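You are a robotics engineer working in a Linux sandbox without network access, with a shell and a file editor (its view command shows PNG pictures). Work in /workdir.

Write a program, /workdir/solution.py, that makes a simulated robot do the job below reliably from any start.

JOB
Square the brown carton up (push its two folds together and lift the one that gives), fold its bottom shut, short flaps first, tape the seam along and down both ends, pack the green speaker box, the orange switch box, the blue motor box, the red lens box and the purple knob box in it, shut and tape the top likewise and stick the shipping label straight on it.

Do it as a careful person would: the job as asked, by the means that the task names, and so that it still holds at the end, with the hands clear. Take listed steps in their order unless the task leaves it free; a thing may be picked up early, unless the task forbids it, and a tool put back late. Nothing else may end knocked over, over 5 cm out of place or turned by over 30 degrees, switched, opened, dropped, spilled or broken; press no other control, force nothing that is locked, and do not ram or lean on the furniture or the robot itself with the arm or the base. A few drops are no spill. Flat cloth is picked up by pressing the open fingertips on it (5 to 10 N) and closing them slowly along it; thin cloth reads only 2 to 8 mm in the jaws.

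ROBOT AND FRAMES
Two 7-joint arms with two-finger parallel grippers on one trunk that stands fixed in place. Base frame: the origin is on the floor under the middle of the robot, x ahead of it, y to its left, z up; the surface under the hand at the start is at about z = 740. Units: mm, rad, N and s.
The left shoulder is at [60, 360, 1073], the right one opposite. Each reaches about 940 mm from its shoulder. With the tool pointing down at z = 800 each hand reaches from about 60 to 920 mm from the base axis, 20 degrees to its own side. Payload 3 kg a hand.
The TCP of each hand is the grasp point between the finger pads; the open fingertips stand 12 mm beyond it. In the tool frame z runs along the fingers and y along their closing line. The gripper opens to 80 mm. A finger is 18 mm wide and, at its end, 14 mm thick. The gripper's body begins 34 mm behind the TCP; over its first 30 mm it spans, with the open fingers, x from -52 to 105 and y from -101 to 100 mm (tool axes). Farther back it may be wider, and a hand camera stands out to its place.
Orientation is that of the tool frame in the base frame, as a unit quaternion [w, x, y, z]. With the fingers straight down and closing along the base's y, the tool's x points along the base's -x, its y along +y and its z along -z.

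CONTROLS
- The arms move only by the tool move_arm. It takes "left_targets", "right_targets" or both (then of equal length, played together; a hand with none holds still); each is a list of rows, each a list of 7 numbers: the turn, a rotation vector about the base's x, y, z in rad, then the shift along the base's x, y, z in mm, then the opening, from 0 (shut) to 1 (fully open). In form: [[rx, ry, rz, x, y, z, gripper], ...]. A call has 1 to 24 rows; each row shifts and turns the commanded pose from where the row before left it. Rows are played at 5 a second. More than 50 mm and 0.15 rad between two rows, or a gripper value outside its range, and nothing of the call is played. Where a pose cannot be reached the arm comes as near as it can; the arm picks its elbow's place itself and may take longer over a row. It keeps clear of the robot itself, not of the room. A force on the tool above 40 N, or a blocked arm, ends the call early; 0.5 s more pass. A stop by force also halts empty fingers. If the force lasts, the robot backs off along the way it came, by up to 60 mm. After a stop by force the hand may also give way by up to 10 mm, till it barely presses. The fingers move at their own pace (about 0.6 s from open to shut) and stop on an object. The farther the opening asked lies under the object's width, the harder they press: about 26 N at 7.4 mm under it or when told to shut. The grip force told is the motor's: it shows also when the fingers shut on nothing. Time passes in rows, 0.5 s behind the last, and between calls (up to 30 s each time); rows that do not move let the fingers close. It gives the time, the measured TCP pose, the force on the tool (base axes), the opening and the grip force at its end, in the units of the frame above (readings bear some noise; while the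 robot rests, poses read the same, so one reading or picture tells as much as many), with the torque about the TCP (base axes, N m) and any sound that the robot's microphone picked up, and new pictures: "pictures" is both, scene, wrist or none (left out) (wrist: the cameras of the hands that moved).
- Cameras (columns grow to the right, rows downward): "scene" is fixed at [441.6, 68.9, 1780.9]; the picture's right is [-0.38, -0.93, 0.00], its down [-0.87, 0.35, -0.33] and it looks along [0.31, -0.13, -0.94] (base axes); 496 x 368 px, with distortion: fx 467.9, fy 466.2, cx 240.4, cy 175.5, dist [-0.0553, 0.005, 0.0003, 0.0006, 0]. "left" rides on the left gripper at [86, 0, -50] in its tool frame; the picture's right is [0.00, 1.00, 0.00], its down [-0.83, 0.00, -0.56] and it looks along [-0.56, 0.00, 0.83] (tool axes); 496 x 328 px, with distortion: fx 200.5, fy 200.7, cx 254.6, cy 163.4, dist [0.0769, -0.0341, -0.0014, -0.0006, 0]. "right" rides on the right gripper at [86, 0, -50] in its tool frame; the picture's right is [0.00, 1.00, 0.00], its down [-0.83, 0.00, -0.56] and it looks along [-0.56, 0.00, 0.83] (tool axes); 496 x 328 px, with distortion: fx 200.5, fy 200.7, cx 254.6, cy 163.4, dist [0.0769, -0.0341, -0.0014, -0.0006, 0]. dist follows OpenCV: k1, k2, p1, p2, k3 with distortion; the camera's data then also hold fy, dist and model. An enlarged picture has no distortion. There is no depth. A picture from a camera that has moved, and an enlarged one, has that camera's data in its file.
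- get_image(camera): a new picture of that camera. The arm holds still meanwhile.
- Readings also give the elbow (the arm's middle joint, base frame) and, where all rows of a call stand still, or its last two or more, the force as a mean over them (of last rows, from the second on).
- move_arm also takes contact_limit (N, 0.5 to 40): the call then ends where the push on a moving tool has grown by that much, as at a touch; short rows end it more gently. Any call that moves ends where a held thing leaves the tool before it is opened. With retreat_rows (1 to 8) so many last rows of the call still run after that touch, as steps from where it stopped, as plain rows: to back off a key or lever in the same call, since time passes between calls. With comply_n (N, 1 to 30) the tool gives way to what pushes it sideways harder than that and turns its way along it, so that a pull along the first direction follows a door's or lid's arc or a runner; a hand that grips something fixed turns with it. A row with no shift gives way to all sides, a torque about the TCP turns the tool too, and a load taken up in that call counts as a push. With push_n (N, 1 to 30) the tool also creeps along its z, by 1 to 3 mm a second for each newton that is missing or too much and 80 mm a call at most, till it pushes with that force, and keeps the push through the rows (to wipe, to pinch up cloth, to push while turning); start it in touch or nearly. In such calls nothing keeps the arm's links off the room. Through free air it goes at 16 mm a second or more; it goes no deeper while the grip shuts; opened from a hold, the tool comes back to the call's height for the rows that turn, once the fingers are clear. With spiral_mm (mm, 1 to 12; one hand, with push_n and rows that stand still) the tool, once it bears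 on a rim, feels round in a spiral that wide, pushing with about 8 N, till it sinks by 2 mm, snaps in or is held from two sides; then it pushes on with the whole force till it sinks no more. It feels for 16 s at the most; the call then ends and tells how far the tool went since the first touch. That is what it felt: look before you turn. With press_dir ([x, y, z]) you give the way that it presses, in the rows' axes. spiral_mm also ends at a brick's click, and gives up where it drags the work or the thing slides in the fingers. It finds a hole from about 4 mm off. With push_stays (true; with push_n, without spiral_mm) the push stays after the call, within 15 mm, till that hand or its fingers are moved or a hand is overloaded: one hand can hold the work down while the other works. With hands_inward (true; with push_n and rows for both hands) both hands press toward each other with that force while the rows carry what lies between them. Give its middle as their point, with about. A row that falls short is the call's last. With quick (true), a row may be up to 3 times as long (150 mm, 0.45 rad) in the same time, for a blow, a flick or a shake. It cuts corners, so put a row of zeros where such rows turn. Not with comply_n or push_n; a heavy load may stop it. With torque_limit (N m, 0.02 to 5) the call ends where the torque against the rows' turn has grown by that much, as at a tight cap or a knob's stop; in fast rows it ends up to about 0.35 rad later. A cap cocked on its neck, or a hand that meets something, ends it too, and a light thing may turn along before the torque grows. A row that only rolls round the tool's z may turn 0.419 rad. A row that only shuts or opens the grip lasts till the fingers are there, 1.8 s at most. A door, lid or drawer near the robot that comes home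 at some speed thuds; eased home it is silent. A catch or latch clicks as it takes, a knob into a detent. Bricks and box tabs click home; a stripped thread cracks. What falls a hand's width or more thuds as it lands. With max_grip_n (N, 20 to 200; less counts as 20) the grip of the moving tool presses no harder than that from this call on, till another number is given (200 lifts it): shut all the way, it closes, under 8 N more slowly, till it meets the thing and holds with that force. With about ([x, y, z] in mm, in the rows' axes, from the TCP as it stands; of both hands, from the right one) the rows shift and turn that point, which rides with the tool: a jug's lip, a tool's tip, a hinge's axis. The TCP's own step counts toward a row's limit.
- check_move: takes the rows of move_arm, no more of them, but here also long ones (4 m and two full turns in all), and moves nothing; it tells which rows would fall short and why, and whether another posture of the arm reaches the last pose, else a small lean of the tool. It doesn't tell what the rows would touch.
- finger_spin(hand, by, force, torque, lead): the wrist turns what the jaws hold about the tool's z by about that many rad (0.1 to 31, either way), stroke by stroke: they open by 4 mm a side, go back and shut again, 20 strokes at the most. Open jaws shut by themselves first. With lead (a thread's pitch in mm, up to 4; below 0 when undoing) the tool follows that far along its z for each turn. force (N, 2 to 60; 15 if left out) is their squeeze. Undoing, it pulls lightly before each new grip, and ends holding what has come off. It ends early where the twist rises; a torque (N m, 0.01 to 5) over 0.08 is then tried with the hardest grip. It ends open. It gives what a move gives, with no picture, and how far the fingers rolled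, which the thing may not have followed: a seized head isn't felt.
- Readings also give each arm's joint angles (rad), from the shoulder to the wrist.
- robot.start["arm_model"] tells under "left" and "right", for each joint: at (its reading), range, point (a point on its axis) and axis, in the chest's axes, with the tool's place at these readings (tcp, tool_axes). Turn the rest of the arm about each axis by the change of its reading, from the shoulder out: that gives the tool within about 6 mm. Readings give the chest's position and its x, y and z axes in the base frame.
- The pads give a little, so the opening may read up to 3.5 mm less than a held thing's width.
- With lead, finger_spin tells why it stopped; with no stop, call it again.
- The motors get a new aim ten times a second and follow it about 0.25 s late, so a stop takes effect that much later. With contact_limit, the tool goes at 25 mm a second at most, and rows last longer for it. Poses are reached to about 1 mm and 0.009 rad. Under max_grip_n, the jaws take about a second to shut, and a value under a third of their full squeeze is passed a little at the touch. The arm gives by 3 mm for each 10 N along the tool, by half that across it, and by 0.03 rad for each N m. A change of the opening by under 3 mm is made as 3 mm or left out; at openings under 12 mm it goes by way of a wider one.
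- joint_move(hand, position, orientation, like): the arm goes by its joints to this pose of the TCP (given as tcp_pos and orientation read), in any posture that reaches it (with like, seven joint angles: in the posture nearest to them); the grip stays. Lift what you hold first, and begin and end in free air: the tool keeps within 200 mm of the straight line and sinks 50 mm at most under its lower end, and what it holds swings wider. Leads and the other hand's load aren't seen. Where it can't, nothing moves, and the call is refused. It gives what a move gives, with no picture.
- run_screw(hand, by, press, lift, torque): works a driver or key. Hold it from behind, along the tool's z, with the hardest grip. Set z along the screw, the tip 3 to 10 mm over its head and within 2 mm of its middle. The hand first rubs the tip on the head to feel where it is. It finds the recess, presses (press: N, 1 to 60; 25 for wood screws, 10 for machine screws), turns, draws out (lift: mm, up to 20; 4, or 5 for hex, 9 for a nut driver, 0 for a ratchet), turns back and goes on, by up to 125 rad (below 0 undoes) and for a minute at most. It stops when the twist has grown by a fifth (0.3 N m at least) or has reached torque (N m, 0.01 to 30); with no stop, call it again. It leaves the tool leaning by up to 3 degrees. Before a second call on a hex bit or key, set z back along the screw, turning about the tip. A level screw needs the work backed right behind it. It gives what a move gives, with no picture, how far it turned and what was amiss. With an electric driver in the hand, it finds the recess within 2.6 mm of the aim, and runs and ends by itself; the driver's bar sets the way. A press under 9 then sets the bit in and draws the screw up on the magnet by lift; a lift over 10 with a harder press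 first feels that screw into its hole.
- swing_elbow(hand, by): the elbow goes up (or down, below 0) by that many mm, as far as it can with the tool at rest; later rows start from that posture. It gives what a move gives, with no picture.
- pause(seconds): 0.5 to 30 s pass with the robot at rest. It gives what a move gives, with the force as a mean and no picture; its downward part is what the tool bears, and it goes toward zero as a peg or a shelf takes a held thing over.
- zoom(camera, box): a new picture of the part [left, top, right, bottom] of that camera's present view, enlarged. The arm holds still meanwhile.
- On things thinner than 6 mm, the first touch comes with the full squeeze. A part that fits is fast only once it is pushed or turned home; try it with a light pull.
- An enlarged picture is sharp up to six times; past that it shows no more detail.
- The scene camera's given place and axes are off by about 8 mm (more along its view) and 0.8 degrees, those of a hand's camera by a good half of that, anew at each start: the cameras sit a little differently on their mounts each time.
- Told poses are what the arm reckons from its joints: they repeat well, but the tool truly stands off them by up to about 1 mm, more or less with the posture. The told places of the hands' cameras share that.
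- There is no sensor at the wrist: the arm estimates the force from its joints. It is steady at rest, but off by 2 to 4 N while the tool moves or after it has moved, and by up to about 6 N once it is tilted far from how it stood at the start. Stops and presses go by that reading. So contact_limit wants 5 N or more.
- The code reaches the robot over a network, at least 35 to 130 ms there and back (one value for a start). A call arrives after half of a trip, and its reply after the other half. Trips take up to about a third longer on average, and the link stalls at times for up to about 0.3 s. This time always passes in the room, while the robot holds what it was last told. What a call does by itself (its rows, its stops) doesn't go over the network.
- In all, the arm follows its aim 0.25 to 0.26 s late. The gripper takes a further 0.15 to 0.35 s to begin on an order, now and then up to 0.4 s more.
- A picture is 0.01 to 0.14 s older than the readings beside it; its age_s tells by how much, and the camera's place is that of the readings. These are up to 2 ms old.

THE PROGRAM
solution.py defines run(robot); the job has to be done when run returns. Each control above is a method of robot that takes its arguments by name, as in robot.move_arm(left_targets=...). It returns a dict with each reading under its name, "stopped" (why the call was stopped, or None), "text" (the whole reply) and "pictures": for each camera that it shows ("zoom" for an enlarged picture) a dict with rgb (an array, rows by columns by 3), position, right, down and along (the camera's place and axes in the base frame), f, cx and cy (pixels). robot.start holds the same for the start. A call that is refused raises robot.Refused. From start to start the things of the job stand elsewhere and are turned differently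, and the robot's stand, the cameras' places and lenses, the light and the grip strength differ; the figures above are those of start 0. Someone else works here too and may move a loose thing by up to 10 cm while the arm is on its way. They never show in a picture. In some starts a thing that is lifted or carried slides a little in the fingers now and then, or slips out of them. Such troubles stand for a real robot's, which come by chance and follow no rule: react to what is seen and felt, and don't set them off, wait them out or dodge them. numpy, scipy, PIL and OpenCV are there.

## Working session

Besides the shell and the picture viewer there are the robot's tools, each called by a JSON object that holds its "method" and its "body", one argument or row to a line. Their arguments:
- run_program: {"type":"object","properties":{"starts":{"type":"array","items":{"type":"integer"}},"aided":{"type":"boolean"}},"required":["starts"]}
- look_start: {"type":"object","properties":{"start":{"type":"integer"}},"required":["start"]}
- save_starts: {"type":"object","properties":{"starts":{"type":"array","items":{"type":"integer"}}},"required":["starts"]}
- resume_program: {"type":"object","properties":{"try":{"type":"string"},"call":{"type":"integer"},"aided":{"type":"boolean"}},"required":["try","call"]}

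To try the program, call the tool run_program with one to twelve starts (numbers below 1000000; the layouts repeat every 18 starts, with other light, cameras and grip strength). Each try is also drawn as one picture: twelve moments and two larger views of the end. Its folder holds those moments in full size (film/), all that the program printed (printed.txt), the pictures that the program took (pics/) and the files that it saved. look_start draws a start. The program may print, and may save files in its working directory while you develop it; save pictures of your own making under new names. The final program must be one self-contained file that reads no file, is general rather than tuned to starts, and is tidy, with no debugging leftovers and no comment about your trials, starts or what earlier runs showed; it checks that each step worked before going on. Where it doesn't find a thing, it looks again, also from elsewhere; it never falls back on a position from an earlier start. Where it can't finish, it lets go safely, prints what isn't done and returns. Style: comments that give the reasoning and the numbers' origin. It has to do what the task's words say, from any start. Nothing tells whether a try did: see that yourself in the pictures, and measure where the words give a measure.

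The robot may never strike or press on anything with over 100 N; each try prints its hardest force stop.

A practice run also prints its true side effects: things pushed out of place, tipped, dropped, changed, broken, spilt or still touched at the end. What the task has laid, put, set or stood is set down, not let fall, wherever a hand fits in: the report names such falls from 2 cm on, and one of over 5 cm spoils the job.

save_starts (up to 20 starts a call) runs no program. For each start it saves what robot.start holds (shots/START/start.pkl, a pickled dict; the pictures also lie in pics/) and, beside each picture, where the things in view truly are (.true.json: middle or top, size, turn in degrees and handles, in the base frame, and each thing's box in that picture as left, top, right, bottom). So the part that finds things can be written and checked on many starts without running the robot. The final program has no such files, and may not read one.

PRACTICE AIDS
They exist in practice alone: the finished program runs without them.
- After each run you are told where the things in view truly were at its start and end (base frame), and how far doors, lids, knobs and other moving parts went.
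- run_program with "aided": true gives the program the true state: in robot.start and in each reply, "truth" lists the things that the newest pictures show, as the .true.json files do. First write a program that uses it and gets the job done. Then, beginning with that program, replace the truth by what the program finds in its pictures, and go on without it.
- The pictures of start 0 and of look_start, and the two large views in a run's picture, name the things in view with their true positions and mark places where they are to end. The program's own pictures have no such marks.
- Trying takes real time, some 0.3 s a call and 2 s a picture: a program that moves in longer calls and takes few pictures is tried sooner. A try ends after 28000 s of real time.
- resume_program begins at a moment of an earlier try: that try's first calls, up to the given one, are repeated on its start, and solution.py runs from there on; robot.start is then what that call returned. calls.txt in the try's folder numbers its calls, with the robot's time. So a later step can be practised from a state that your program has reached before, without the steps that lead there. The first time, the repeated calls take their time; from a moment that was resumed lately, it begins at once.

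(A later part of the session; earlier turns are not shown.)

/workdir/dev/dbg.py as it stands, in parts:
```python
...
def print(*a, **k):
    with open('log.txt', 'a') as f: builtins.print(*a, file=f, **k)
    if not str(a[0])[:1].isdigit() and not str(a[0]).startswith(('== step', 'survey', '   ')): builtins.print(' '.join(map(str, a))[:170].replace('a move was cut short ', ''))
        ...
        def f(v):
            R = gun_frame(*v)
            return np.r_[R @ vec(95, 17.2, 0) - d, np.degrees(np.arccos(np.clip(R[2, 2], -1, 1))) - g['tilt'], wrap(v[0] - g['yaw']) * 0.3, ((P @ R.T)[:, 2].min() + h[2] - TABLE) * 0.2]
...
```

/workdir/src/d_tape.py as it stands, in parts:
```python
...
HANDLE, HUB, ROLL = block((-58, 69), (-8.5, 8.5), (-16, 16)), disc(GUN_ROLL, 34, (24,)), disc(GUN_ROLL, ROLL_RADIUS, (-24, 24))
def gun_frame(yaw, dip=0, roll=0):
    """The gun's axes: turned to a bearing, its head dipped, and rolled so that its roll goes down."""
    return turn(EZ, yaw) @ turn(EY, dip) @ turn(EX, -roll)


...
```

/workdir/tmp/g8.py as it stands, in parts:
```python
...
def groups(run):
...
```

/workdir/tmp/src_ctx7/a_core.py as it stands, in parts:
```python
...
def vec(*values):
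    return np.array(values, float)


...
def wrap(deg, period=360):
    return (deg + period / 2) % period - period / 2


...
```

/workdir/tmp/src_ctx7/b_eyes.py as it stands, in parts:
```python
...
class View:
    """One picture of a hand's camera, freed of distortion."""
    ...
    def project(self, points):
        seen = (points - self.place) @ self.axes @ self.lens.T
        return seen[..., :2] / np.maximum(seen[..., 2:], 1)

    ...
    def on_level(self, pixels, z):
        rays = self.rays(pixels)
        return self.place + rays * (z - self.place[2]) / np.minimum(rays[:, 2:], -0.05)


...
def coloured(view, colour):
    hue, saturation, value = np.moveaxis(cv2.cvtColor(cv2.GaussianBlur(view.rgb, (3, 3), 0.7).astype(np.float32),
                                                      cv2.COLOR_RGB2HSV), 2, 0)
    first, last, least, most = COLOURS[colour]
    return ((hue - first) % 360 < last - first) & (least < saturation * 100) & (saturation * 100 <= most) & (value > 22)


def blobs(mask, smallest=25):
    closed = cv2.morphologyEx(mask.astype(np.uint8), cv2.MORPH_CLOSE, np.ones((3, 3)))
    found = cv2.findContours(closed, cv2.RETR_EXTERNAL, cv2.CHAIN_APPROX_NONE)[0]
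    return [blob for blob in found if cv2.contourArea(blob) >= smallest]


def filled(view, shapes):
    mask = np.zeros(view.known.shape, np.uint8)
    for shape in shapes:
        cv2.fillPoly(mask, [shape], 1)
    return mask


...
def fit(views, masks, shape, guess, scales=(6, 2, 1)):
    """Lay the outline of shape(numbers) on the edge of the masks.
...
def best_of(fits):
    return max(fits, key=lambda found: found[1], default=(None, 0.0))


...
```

```bash
cd /workdir && cat dev/dbg.py dev/x.py dev/b.sh dev/x.sh; cat tmp/ed.py tmp/vw.py tmp/g8.py
```

```text
# ---- dev only
import pickle, os, traceback
np.set_printoptions(precision=1, suppress=True, linewidth=200)
EYES = []; TRUTH = {}; SHOTS = []; CALLS = [0]; VERBOSE = True
import builtins
def print(*a, **k):
    with open('log.txt', 'a') as f: builtins.print(*a, file=f, **k)
    if not str(a[0])[:1].isdigit() and not str(a[0]).startswith(('== step', 'survey', '   ')): builtins.print(' '.join(map(str, a))[:170].replace('a move was cut short ', ''))
_note = Arms.note
def note(self, reply):
    CALLS[0] += 1
    for t in reply.get('truth') or []: TRUTH[t['name']] = t
    if 'out of reach' in reply['text'] or reply.get('stopped'):
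        print('   !', CALLS[0], (reply.get('stopped') or '')[:110], [l[l.find('row'):][:100] for l in reply['text'].split('\n') if 'out of reach' in l])
        for h in HANDS: print('     ', h, vec(*reply[h + '_tcp_pos']), 'F', vec(*reply[h + '_contact_force']), 'T', np.round(reply[h + '_torque'], 2), 'q', *np.round(reply[h + '_joint angles'], 2))
    return _note(self, reply)
Arms.note = note
_init = Arms.__init__
def init(self, robot):
    _init(self, robot)
    for t in robot.start.get('truth') or []: TRUTH[t['name']] = t
    for h in HANDS:
        if robot.start[h + '_finger_force'] > 5: self.grip[h] = 0.0
Arms.__init__ = init
def angles():
    out = []
    for n, t in TRUTH.items():
        if 'now' in t and ('wall' not in n or 'left' in n): out.append(''.join(w[0] for w in n.replace('brown carton ', '').replace('back', 'Back').split()) + '=%d' % t['now'])
    c = TRUTH.get('brown carton')
    return ' '.join(sorted(out)) + (' | %s %s yaw %s' % (true_centre(), vec(*c['centre'][:2]), c['yaw']) if c else '')
def true_centre():
    a, b = TRUTH.get('brown carton'), TRUTH.get('brown carton back wall')
    return (vec(*a['centre']) + vec(*b['centre'])) / 2 if a and b else None
def peek(arms, cam='scene'):
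    return arms.note(arms.robot.get_image(camera=cam))['pictures'][cam]
def peeked(arms):
    if TRUTH and VERBOSE: peek(arms); return angles()
    return ''
def J(arms, h): return np.array2string(np.array(arms.reading[h + '_joint angles']), precision=2)
def proj(pic, P):
    d = np.asarray(P, float) - pic['position']; z = d @ pic['along']; x = d @ pic['right'] / z; y = d @ pic['down'] / z
    k = pic.get('dist', np.zeros(5)); r2 = x * x + y * y; s = 1 + k[0] * r2 + k[1] * r2 * r2
    return np.stack([pic['f'] * x * s + pic['cx'], pic.get('fy', pic['f']) * y * s + pic['cy']], -1)
def zoom(arms, P, size, cam='scene'):
    pic = peek(arms, cam); c = proj(pic, P); H, W = pic['rgb'].shape[:2]
    hh = size * H / W; l = min(max(c[0] - size / 2, 0), W - size); t = min(max(c[1] - hh / 2, 0), H - hh)
    arms.note(arms.robot.zoom(camera=cam, box=[int(l), int(t), int(l + size), int(t + hh)]))
def say(arms, tag, *more):
    print(CALLS[0], tag, 'L', arms.force('left'), 'R', arms.force('right'), arms.sounds, *more); arms.sounds = ''
def piv(arms):
    if not TRUTH: return ''
    peek(arms, 'right'); g = TRUTH['red tape gun']; M = GUN_HOLD @ arms.axes('right').T
    c = M @ (vec(*g['centre']) - arms.position('right')); h = M @ (vec(*g['handles'][0]) - arms.position('right')); d = c - h
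    return 'piv %.1f h %s' % (np.degrees(np.arctan2(d[1], d[0])) - 10.3, h)
def gun_truth():
    g = TRUTH.get('red tape gun'); return g and vec(*g['handles'][0][:2], g['yaw'])
def box_truth(colour):
    for n, t in TRUTH.items():
        if n.startswith(colour) and n.endswith('box'): return vec(*t['centre'], t['yaw'], t['tilt'])
def check(tag, job):
    print(tag, 'label', job.label, TRUTH.get('shipping label', {}).get('centre'), 'gun', job.gun, gun_truth(), 'flat', job.flat, job.boxes)
def lab(arms, cam='scene'):
    if not TRUTH: return ''
    if cam in HANDS: EYES[0].view(cam)
    elif cam: peek(arms, cam)
    t = TRUTH.get('shipping label'); return t and vec(*t['centre'], t['yaw'], t['tilt'])
_view = Eyes.view
def view(self, hand):
    v = _view(self, hand); SHOTS.append(dict(call=CALLS[0], view=dict(v.__dict__), truth=dict(TRUTH), tool=(self.arms.position(hand), self.arms.axes(hand)), by=[f.name for f in traceback.extract_stack()[-5:-1]])); return v
Eyes.view = view
def note_contrast(c): print(CALLS[0], 'tape', (c * 100).astype(int))
def drive(robot, first=0, last=99, state=None):
    job = Job(robot); states = {}; EYES.append(job.eyes)
    if state:
        old = pickle.load(open('/workdir/runs/%s/states.pkl' % state, 'rb'))[first] if isinstance(state, str) else state
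        for k, v in old.items():
            if k == 'errors': job.eyes.errors = v
            elif k == 'calls': CALLS[0] = v
            elif k == 'aim': job.arms.aim = v
            elif k == 'grip': job.arms.grip = v
            elif k == 'carton': job.carton = v and Carton(*v)
            else: setattr(job, k, v)
    try:
        for k, (_, step) in list(enumerate(job.steps()))[first:last]:
            c = job.carton
            states[k] = pickle.loads(pickle.dumps(dict({n: v for n, v in job.__dict__.items() if n not in ('arms', 'eyes')}, errors=job.eyes.errors, calls=CALLS[0],
                aim=job.arms.aim, grip=job.arms.grip, carton=c and (c.centre, c.seam, c.foot, c.flaps))))
            print('== step', k, 'from call', CALLS[0], 't', job.arms.reading['t']); step()
    except Exception as e:
        print('TROUBLE', CALLS[0], repr(e)[:160], [(f.name, f.lineno) for f in traceback.extract_tb(e.__traceback__)][1:4])
    else: print('DONE', job.flaws, angles(), lab(job.arms, None))
    finally:
        pickle.dump(states, open('states.pkl', 'wb')); pickle.dump(SHOTS, open('views.pkl', 'wb'))
    return job

def true_fallen(g=None):
    g = g or TRUTH.get('red tape gun')
    if not g: return None
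    h = vec(*g['handles'][0]); d = vec(*g['centre']) - h; best = None
    P = np.vstack([HANDLE, ROLL, disc(GUN_ROLLER, 12.5, (-26, 26)), block((70, 150), (-40, 30), (-29,))])
    for r in (1, 45, 89, 135, 179, -135, -89, -45):
        def f(v):
            R = gun_frame(*v)
            return np.r_[R @ vec(95, 17.2, 0) - d, np.degrees(np.arccos(np.clip(R[2, 2], -1, 1))) - g['tilt'], wrap(v[0] - g['yaw']) * 0.3, ((P @ R.T)[:, 2].min() + h[2] - TABLE) * 0.2]
        o = least_squares(f, [g['yaw'], 0, r])
        if best is None or o.cost < best.cost: best = o
    return np.r_[h, wrap(best.x)]
def hang(arms):
    if not TRUTH: return ''
    peek(arms); g = TRUTH['red tape gun']; return vec(*g['centre']) - vec(*g['handles'][0]), g['tilt'], arms.width('right')


def find_fallen_gun(views):
    return true_fallen(), 1.0


def run(robot):
    job = drive(robot, 0, 5); arms = job.arms
    chance = np.random.default_rng(int(robot.start['left_tcp_pos'][0] * 10))
    c = job.carton
    def roller(point, dip):
        frame = gun_frame(c.seam, dip, 90)
        return point - frame @ (GUN_ROLLER - GUN_GRASP), frame @ GUN_HOLD
    wall = lambda depth, gap: roller(c.at(-(HALF_LONG + BOARD + ROLLER_RADIUS + gap), 0, SHUT_END - depth + gap * 0.4), 37)
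    try:
        for n in chance.permutation([0.5, 1.3, 1.9, 2.5, 3.0]):
            try:
                job.gun = take_gun(arms, job.eyes, job.gun)
                way = low_way(job.gun, c); carry_gun(arms, *way)
                way = [way[-1]] + roll_way(c) + [wall(48, 20), wall(40, 10)]
                k = int(n); a, b = way[k], way[k + 1]; f = n - k
                mid = a[0] + (b[0] - a[0]) * f, Rotation.from_rotvec(Rotation.from_matrix(b[1] @ a[1].T).as_rotvec() * f).as_matrix() @ a[1]
                carry_gun(arms, *way[1:k + 1], mid)
                arms.set_grip('right', chance.choice([0.35, 0.6]))
                arms.shift('right', arms.aim['right'][1][:, 2] * -45, step=10, may_stop=True)
            except Trouble as e: print('T', e)
            arms.draw_back(); peek(arms); print('DROP', n, true_fallen())
            job.put_gun_back()
    except Exception as e:
        print('TROUBLE', CALLS[0], repr(e)[:160], [(f.name, f.lineno) for f in traceback.extract_tb(e.__traceback__)][1:4])
    pickle.dump(SHOTS, open('views.pkl', 'wb'))
#!/bin/bash
# b.sh "args of drive" -> dev build of solution.py
cd /workdir; printf '\n\ndef run(robot):\n    drive(robot, %s)\n' "$1" > tmp/run.py
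dev/mk.sh src/a_core.py src/b_eyes.py src/c_carton.py src/d_tape.py src/e_boxes.py src/f_label.py src/g_job.py dev/dbg.py ${2} tmp/run.py
#!/bin/bash
cd /workdir; dev/mk.sh src/a_core.py src/b_eyes.py src/c_carton.py src/d_tape.py src/e_boxes.py src/f_label.py src/g_job.py dev/dbg.py ${1:-dev/x.py}
def sub(f,a,b,n=1):
    f='/workdir/'+f; s=open(f).read(); assert s.count(a)==n,(f,a[:80],s.count(a)); open(f,'w').write(s.replace(a,b))
def between(f,a,b,new):
    "replace from the start of a up to (not including) b"
    f='/workdir/'+f; s=open(f).read(); assert s.count(a)==1,(f,a,s.count(a)); i=s.index(a); j=s.index(b,i+len(a)) if b else len(s); open(f,'w').write(s[:i]+new+s[j:])
import pickle,sys,time,numpy as np,cv2
for f in ('a_core','b_eyes','c_carton','d_tape','e_boxes','f_label'): exec(open('/workdir/src/%s.py'%f).read())
say=note_contrast=lambda *a:None
np.set_printoptions(precision=1,suppress=True,linewidth=200)
def views(run):
    out=[]
    for d in pickle.load(open('/workdir/runs/%s/views.pkl'%run,'rb')):
        v=View.__new__(View); v.__dict__.update(d['view']); v.call=d['call']; v.truth=d['truth']; v.by=d.get('by'); v.tool=d.get('tool'); out.append(v)
    return out
def sheet(ims,cols,name='/workdir/tmp/m.png',sc=1):
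    ims=[np.dstack([i]*3) if i.ndim==2 else i for i in ims]; ims=ims+[np.zeros_like(ims[0])]*(-len(ims)%cols)
    M=np.vstack([np.hstack(ims[i:i+cols]) for i in range(0,len(ims),cols)]).astype(np.uint8)
    cv2.imwrite(name,cv2.resize(M,None,fx=sc,fy=sc,interpolation=cv2.INTER_AREA if sc<1 else cv2.INTER_CUBIC)[:,:,::-1])
from vw import *
TRUTH={}
src=open('/workdir/dev/dbg.py').read(); exec(src[src.index('def true_fallen'):src.index('def hang')])
def groups(run):
    G=[]; last=-9
    for v in views(run):
        if 'look_for_gun' in v.by:
            if not G or len(G[-1])==3: G.append([])
            G[-1].append(v)
    out=[]
    for g in G:
        t=true_fallen(g[-1].truth['red tape gun'])
        if not out or np.abs(t-out[-1][1]).max()>25: out.append((g,t))
    return out
if __name__=='__main__':
    ims=[]
    for s in (9,7):
        for g,t in groups('064_start%d'%s)[:8]:
            if abs(t[5])>10 or t[3]>100 and len(ims)<15: print(s,t); ims+=[v.rgb for v in g]
    sheet(ims[:15],3)
```

```bash
cd /workdir/tmp && cat > g9.py <<'E'
from g8 import *
ALL=[]
for s in (7,12,9,3):
    for g,t in groups('064_start%d'%s):
        if len(g)==3: ALL.append((s,g,t))
pickle.dump([(s,[v.__dict__ for v in g],t) for s,g,t in ALL],open('fallen.pkl','wb'))
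for s,g,t in ALL:
    out=[]
    R=gun_frame(*t[3:])
    for v in g:
        hsv=cv2.cvtColor(cv2.GaussianBlur(v.rgb,(3,3),0.7).astype(np.float32),cv2.COLOR_RGB2HSV)
        m=filled(v,[cv2.convexHull(v.project(ROLL@R.T+t[:3]).astype(np.int32))])>0
        m&=(hsv[...,1]>0.35)&(hsv[...,0]>12)&(hsv[...,0]<60)
        out.append('%4d h%s s%s'%(m.sum(),np.percentile(hsv[m][:,0],[10,50,90]).astype(int),(np.percentile(hsv[m][:,1],[10,50,90])*100).astype(int)) if m.sum()>5 else '-')
    print(s,t.astype(int),*out[:2])
E
python3 g9.py; ls ../runs | tail -20
```

```text
7 [ 815 -558  772  128  -20   89] 1136 h[20 27 28] s[50 66 71] 2250 h[21 28 29] s[62 73 80]
7 [ 559 -459  769    8    0    0] 1198 h[20 27 28] s[48 67 71] 1609 h[20 27 28] s[54 70 77]
7 [ 688 -497  769    4    0    0]  968 h[19 27 28] s[55 69 76] 1599 h[21 27 28] s[56 71 78]
7 [ 824 -386  769  118    0    0] 1129 h[21 27 28] s[52 70 74] 1943 h[23 27 28] s[52 70 74]
7 [ 819 -360  769  151    0    0] 1174 h[21 27 28] s[52 68 74] 2076 h[24 27 28] s[52 70 74]
12 [ 842 -451  772  129  -20   90] 1114 h[19 26 28] s[52 72 78] 2174 h[21 27 28] s[63 76 83]
12 [ 535 -454  769    9    0    0] 1177 h[19 26 27] s[52 70 75] 1606 h[20 26 27] s[55 72 78]
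12 [ 585 -438  769   10    0    0] 1129 h[19 26 27] s[52 71 75] 1600 h[20 26 27] s[56 72 78]
12 [ 810 -365  769  125    0    0] 1155 h[20 26 27] s[52 72 76] 1979 h[22 26 27] s[51 72 76]
12 [ 805 -342  769  153    0    0] 1196 h[20 26 27] s[51 72 76] 2078 h[22 26 27] s[53 72 76]
9 [ 745 -304  908  112   48   90] 1231 h[19 28 30] s[56 69 74] 1931 h[20 28 30] s[59 68 72]
9 [ 773 -440  772  111  -20   90] 1205 h[21 28 30] s[51 66 75] 2014 h[21 28 30] s[54 68 70]
9 [ 563 -461  769   10    0    0] 1084 h[19 27 28] s[44 61 65] 1488 h[20 27 29] s[50 66 70]
9 [ 634 -539  769   11    0    0]  991 h[19 27 29] s[47 63 68] 1479 h[20 27 29] s[50 65 69]
9 [ 743 -407  769  103    0    0] 1104 h[20 27 29] s[45 63 67] 1732 h[22 28 29] s[48 65 68]
9 [ 635 -540  769   12    0    0] 1004 h[19 27 29] s[46 63 68] 1467 h[20 27 29] s[51 65 69]
9 [ 788 -257  772 -149  -20   90]  870 h[26 28 29] s[49 63 65] 1928 h[24 27 29] s[44 58 67]
3 [ 743 -415  769  107    0    0] 1169 h[21 29 30] s[48 66 71] 1801 h[24 30 30] s[48 67 70]
3 [ 621 -511  769    2    0    0] 1037 h[20 29 31] s[51 65 71] 1548 h[21 29 30] s[52 67 73]
3 [ 738 -316  908  118   48   89] 1282 h[20 29 30] s[59 71 76] 1926 h[22 29 30] s[61 71 75]
3 [ 813 -433  772  127  -20   89] 1184 h[22 29 30] s[51 67 77] 2137 h[23 30 30] s[57 69 75]
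3 [ 557 -464  769    7    0    0] 1109 h[20 29 30] s[46 63 67] 1534 h[21 29 30] s[52 66 72]
061_start13
061_start17
061_start3
061_start7
061_start9
062_start12
063_start0
063_start1
063_start10
063_start13
063_start17
063_start2
063_start4
063_start5
063_start7
063_start9
064_start12
064_start3
064_start7
064_start9
```

```bash
cd /workdir/tmp && cat > g10.py <<'E'
from g8 import *
def load():
    out=[]
    for s,g,t in pickle.load(open('fallen.pkl','rb')):
        vs=[]
        for d in g:
            v=View.__new__(View); v.__dict__.update(d); vs.append(v)
        out.append((s,vs,t))
    return out
GUN_RESTS = ((769, 0, 0), (769, 0, 180), (772, -20, 90), (908, 48, 90), (767, -8, -90))

def find_fallen_gun(views):
    def parts(numbers):
        return [part @ gun_frame(*numbers[3:]).T + numbers[:3] for part in (HANDLE, ROLL)]

    reds = [filled(view, blobs(coloured(view, "red"), 60)) for view in views]
    masks = [filled(view, blobs(red | coloured(view, "brown"), 60)) for view, red in zip(views, reds)]

    def cover(numbers):
        shares = []
        for view, red, mask in zip(views, reds, masks):
            handle, roll = (filled(view, [cv2.convexHull(view.project(part).astype(np.int32))]) & view.known for part in parts(numbers))
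            shares.append((np.sum(handle & red) / (np.sum(handle) + 1), np.sum(roll & mask) / (np.sum(roll) + 1)))
        return np.mean(shares, axis=0) @ (0.7, 0.3)

    guesses = []
    for view, red in zip(views, reds):
        for blob, (z, dip, roll) in itertools.product(blobs(red), GUN_RESTS):
            (x, y), sides, yaw = cv2.minAreaRect(view.on_level(blob[:, 0], z)[:, :2].astype(np.float32))
            if 450 < x < 1050 and -900 < y < 50 and 60 < max(sides) < 200:
                guesses += [vec(x, y, z, yaw + 90 * (sides[1] > sides[0]) + back, dip, roll) for back in (0, 180)]
    fits = [fit(views, masks, parts, guess) for guess in sorted(guesses, key=cover)[-5:]]
    global DBG; DBG=[(f[0],f[1],cover(f[0])) for f in fits]
    return best_of([(numbers, share * cover(numbers)) for numbers, share in fits])
if __name__=='__main__':
  for s,g,t in load():
    t0=time.time(); f,sh=find_fallen_gun(g)
    e=np.degrees(Rotation.from_matrix(gun_frame(*f[3:]).T@gun_frame(*t[3:])).magnitude())
    print(s,t.astype(int),(f[:3]-t[:3]).round(),wrap(f[3:]-t[3:]).round(),'%.0f'%e,'%.2f'%sh,' '.join('%.2f/%.2f'%(d[1],d[2]) for d in DBG),'%.1fs'%(time.time()-t0))
E
python3 g10.py
```

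```text
7 [ 815 -558  772  128  -20   89] [ 1. -1. -2.] [ 0. -0. -0.] 1 0.67 0.69/0.73 0.58/0.76 0.68/0.73 0.77/0.87 0.77/0.87 0.5s
7 [ 559 -459  769    8    0    0] [ 1. -0. -0.] [-0. -1.  0.] 1 0.88 0.64/0.73 0.64/0.73 0.90/0.98 0.90/0.98 0.90/0.98 0.5s
7 [ 688 -497  769    4    0    0] [ 1. -0. -1.] [ 1. -1. -1.] 1 0.87 0.62/0.74 0.62/0.74 0.89/0.98 0.89/0.98 0.89/0.98 0.5s
7 [ 824 -386  769  118    0    0] [-0. -0. -1.] [ 0. -1.  0.] 1 0.87 0.75/0.67 0.75/0.67 0.96/0.91 0.96/0.91 0.96/0.91 0.5s
7 [ 819 -360  769  151    0    0] [ 1. -1.  0.] [ 0.  0. -1.] 1 0.84 0.70/0.65 0.70/0.65 0.95/0.89 0.95/0.89 0.95/0.89 0.4s
12 [ 842 -451  772  129  -20   90] [-0.  1. -4.] [ 1. -1. -0.] 2 0.70 0.54/0.79 0.53/0.80 0.46/0.76 0.68/0.74 0.79/0.88 0.5s
12 [ 535 -454  769    9    0    0] [ 0. -1. -3.] [ 0. -1.  1.] 1 0.84 0.61/0.74 0.61/0.74 0.86/0.97 0.86/0.97 0.86/0.97 0.5s
12 [ 585 -438  769   10    0    0] [-0.  0. -3.] [ 0. -0. -1.] 1 0.86 0.63/0.75 0.63/0.75 0.87/0.99 0.87/0.99 0.87/0.99 0.5s
12 [ 810 -365  769  125    0    0] [ 1.  0. -4.] [ 1. -2.  5.] 6 0.88 0.95/0.92 0.74/0.68 0.95/0.91 0.95/0.91 0.95/0.91 0.5s
12 [ 805 -342  769  153    0    0] [-1. -0. -3.] [ 0. -1.  2.] 2 0.83 0.71/0.65 0.71/0.65 0.91/0.90 0.92/0.90 0.92/0.90 0.5s
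9 [ 745 -304  908  112   48   90] [-0.  0. -0.] [-0.  1.  0.] 1 0.69 0.44/0.53 0.25/0.41 0.26/0.02 0.54/0.71 0.77/0.90 0.6s
9 [ 773 -440  772  111  -20   90] [ 2.  0. -1.] [ 1. -0.  0.] 1 0.70 0.70/0.73 0.65/0.80 0.66/0.80 0.83/0.84 0.65/0.80 0.5s
9 [ 563 -461  769   10    0    0] [ 1. -0. -0.] [ 1. -0. -1.] 1 0.87 0.66/0.68 0.66/0.68 0.95/0.92 0.95/0.92 0.95/0.92 0.5s
9 [ 634 -539  769   11    0    0] [ 1. -1. -0.] [ 0. -1. -1.] 1 0.88 0.66/0.71 0.66/0.71 0.95/0.93 0.95/0.93 0.95/0.93 0.5s
9 [ 743 -407  769  103    0    0] [1. 1. 0.] [ 1. -1.  0.] 1 0.84 0.73/0.62 0.73/0.62 0.96/0.87 0.96/0.87 0.96/0.87 0.5s
9 [ 635 -540  769   12    0    0] [1. 0. 1.] [ 0. -1. -1.] 1 0.87 0.67/0.70 0.67/0.70 0.95/0.91 0.95/0.91 0.95/0.91 0.5s
9 [ 788 -257  772 -149  -20   90] [-1. -0. -1.] [ 0. -1. -0.] 1 0.55 0.44/0.63 0.46/0.59 0.51/0.60 0.76/0.73 0.76/0.73 0.5s
3 [ 743 -415  769  107    0    0] [ 2. -0. -1.] [ 1. -1.  0.] 1 0.85 0.74/0.66 0.73/0.65 0.96/0.89 0.96/0.89 0.95/0.89 0.4s
3 [ 621 -511  769    2    0    0] [ 1. -0. -0.] [ 0. -0. -1.] 1 0.86 0.62/0.73 0.62/0.73 0.90/0.96 0.90/0.96 0.90/0.96 0.5s
3 [ 738 -316  908  118   48   89] [ 1. -0. -1.] [ 0.  1. -0.] 1 0.74 0.46/0.42 0.33/0.65 0.55/0.64 0.41/0.79 0.79/0.93 0.5s
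3 [ 813 -433  772  127  -20   89] [ 2. -0. -3.] [ 0. -1. -0.] 1 0.70 0.80/0.87 0.52/0.75 0.63/0.78 0.70/0.73 0.79/0.87 0.5s
3 [ 557 -464  769    7    0    0] [ 2. -1. -1.] [ 1. -0. -1.] 1 0.88 0.66/0.71 0.66/0.71 0.92/0.96 0.92/0.96 0.92/0.96 0.5s
```

```bash
cd /workdir/tmp && cat gl.py | head -80; cat g6.py; cat g7.py; cat p5.py
```

```text
import sys; sys.path.insert(0,'/workdir/dev'); sys.path.insert(0,'/workdir/tmp')
from mock import *
import pickle
LAY={0:((652,-668,12),(943,-450,2)),1:((585,-489,10),(870,-295,0)),2:((599,-586,16),(908,-352,10)),3:((620,-506,-2),(887,-343,2)),4:((639,-501,2),(931,-307,3)),
5:((650,-554,-6),(897,-354,4)),6:((639,-514,8),(870,-295,0)),7:((687,-487,-6),(894,-304,3)),8:((593,-553,10),(907,-381,-1)),9:((634,-538,10),(947,-366,-15)),10:((657,-616,-1),(907,-422,-4)),
11:((588,-514,11),(904,-318,-14)),12:((585,-439,10),(870,-245,0)),13:((691,-577,-3),(947,-395,0)),17:((606,-698,18),(930,-463,-25))}
a=np.radians(np.arange(0,360,20))
GP=np.vstack([[(x,y,z) for x in np.linspace(-58,69,6) for y in(-8.5,8.5) for z in(-16,16)],[(130+55*np.cos(t),25+55*np.sin(t),z) for t in a for z in(-24,24)],
  [(234+12.5*np.cos(t),-35+12.5*np.sin(t),z) for t in a[::2] for z in(-26,26)],[(x,y,-29) for x in np.linspace(70,240,8) for y in (-40,0)],[(243,-8,z) for z in(-26,26)]])
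HP=np.array([(x,y,z) for x in(-20,20) for y in np.linspace(-101,101,9) for z in(-36,-110)]+[(x,y,z) for x in(-52,111) for y in(-15,15) for z in(-45,-85)]+[(x,y,12) for x in (-9,9) for y in(-25,25)],float)
def rz(d): return Rot.from_euler('z',d,degrees=True).as_matrix()
def dist(P,c,yaw,half):
    d=np.abs((P-c)@rz(yaw))-half
    return (np.linalg.norm(np.maximum(d,0),axis=1)+np.minimum(d.max(axis=1),0)).min()
def obstacles(label,carton=None):
    l=np.array([*label[:2],815.]); u=rz(label[2])[:,0]
    O={'feeder':(l+u*26-(0,0,38),label[2],(59,60,38)),'label':(l,label[2],(57,38,1))}
    if carton is not None: O['carton']=(np.array([*carton.centre[:2],740+(carton.foot+54)/2]),carton.seam,(113.5,78.5,(carton.foot+54)/2))
    return O
class GM(Mock):
    hold=None; O={}
    def measure(s,st,hands):
        Mock.measure(s,st,hands)
        if 'right' in hands:
            p,R=s.cmd['right']; P=p+HP@R.T
            for nm,P in [('hand',P)]+([('gun',p+(GP-s.hold[0])@s.hold[1]@R.T)] if s.hold is not None else []):
                for k,o in list(s.O.items())+[('table',None)]:
                    d=dist(P,*o) if o else P[:,2].min()-740
                    s.cl[nm+'-'+k]=min(s.cl.get(nm+'-'+k,999),d)
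    cl={}
def worst(m):
    o=dict(mar=(9,0),sig=9,ey=0,err=0,low=9999)
    for w,st,q in m.log:
        v=st.get('right')
        if v: o['mar']=min(o['mar'],(round(v['mar'],2),v['j'])); o['sig']=min(o['sig'],v['sig']); o['ey']=max(o['ey'],-v['ey']); o['err']=max(o['err'],-v['err']); o['low']=min(o['low'],v['low'])
    s='mar %.2f(q%d) sig %.3f ey %d err %d low %d '%(*o['mar'],o['sig'],o['ey'],o['err'],o['low'])+' '.join('%s %d'%kv for kv in m.cl.items() if kv[1]<40); m.cl={}; m.log=[]
    return s
from gl import *
import p5
g,m0,job=p5.setup(7); globals().update({k:v for k,v in g.items() if k not in('print','__builtins__')})
g['hang']=g['true_fallen']=lambda *a:0; g['coloured']=lambda *a:np.ones(3,bool)
def fresh(s):
    gun,label=LAY[s]; c=Carton(vec(np.clip(label[0]-235,630,660),-5),115,SHUT_END); m=GM(); m.O=obstacles(label,c); m.cl={}; A=Arms(m)
    return vec(*gun),c,m,A
gun,c,m,A=fresh(13); free=c.centre+(0,-375,0)
for yaw in (0,60,100,140,165,200,270):
    for f,fn,w in (((795,yaw,-21,90),topple_gun,53),((810,yaw,-8,-90),topple_gun,48),((769,yaw,0,180),turn_gun,20),((769,yaw,0,0),drag_gun,0)):
        f=np.r_[vec({topple_gun:810,turn_gun:720,drag_gun:850}[fn],-290,f[0])-gun_frame(*f[1:])@GUN_ROLL,f[1:]]
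        gun,c,m,A=fresh(13); A.width=lambda h:w; fn(A,vec(*f),free); A.rise('right',960); print(fn.__name__,f.round(),worst(m))
from gl import *
import p5
g,m,job=p5.setup(7); globals().update({k:v for k,v in g.items() if k not in('print','__builtins__')})
g['hang']=g['true_fallen']=lambda *a:0; g['coloured']=lambda *a:np.ones(3,bool)
for k,(nm,st) in enumerate(job.steps()): st()
seen=set()
for w,st,q in m.log:
    if 'JOINT' in w:
        t=w.split('/')[-2:]; d=int(w.split()[-3]); s=int(w.split()[-1])
        if (s>25 or d>100) and (t[0],t[1]) not in seen: seen.add((t[0],t[1])); print(t,'clear %d'%st['clear'][0],[np.round(x,2) for x in q.values()])
import sys; sys.path.insert(0,'/workdir/dev'); sys.path.insert(0,'/workdir/tmp')
from mock import *
import mock, lay
import pickle
GUN={}
for s in range(12):
    for d in pickle.load(open('/workdir/runs/056_start%d/shots.pkl'%s,'rb')):
        for t in d['truth'].values():
            if 'gun' in t['name']: GUN[s]=(*t['handles'][0][:2],t['yaw'])
def setup(s=12,gun=None,spotx=None):
    g=load(*['src/%s.py'%f for f in ('a_core','b_eyes','c_carton','d_tape','e_boxes','f_label','g_job')])
    for n in ('peeked','piv','gun_truth','box_truth','check','lab'): g[n]=lambda *a:''
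    T=lay.load(s); vec=g['vec']; m=Mock(); job=g['Job'](m)
    g['Eyes'].view=lambda self,h:None; g['calibrate']=lambda v:None
    def survey():
        job.eyes.survey()
        job.boxes={n.split()[0]:vec(*t['centre'][:2],t['yaw']) for n,t in T.items() if n.endswith(' box')}
        job.gun=vec(*(gun or GUN.get(s,(585,-438,10)))); job.flat=vec(*T['brown carton']['centre'][:2],T['brown carton']['yaw']); job.label=vec(*T['shipping label']['centre'][:2],T['shipping label']['yaw']+90)
        job.spot=vec(spotx or np.clip(job.label[0]-235,630,660),-5,0)
    job.survey=survey
    g['find_box']=lambda v,c:(job.boxes[c],1); g['find_label']=lambda v,*a:(job.label,1); g['find_gun']=lambda v:(job.gun,1); g['find_card']=lambda v,sh,guess:(guess,1)
    g['still_there']=g['is_packed']=lambda *a:True; g['bare_spots']=lambda *a:0
    def width(h):
        n=[f.name for f in traceback.extract_stack()]
        return 3.2 if 'pinch_card' in n else 22 if h=='right' and 'tape_half' in n else .4 if 'put_label' in n else 0 if 'draw_back' in n else 48
    job.arms.width=width
    class Rip(str):
        def __contains__(s,x): return True
    note=job.arms.note
    def note2(r): r=note(r); job.arms.sounds=Rip(); return r
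    job.arms.note=note2
    return g,m,job
if __name__=='__main__':
    g,m,job=setup(int(sys.argv[1]))
    for k,(nm,st) in enumerate(job.steps()):
        n=len(m.log); st(); L=m.log; m.log=L[n:]; print('== step',k,nm,len(m.log),'calls t',int(m.t)); m.report(cl=30); m.log=L
```

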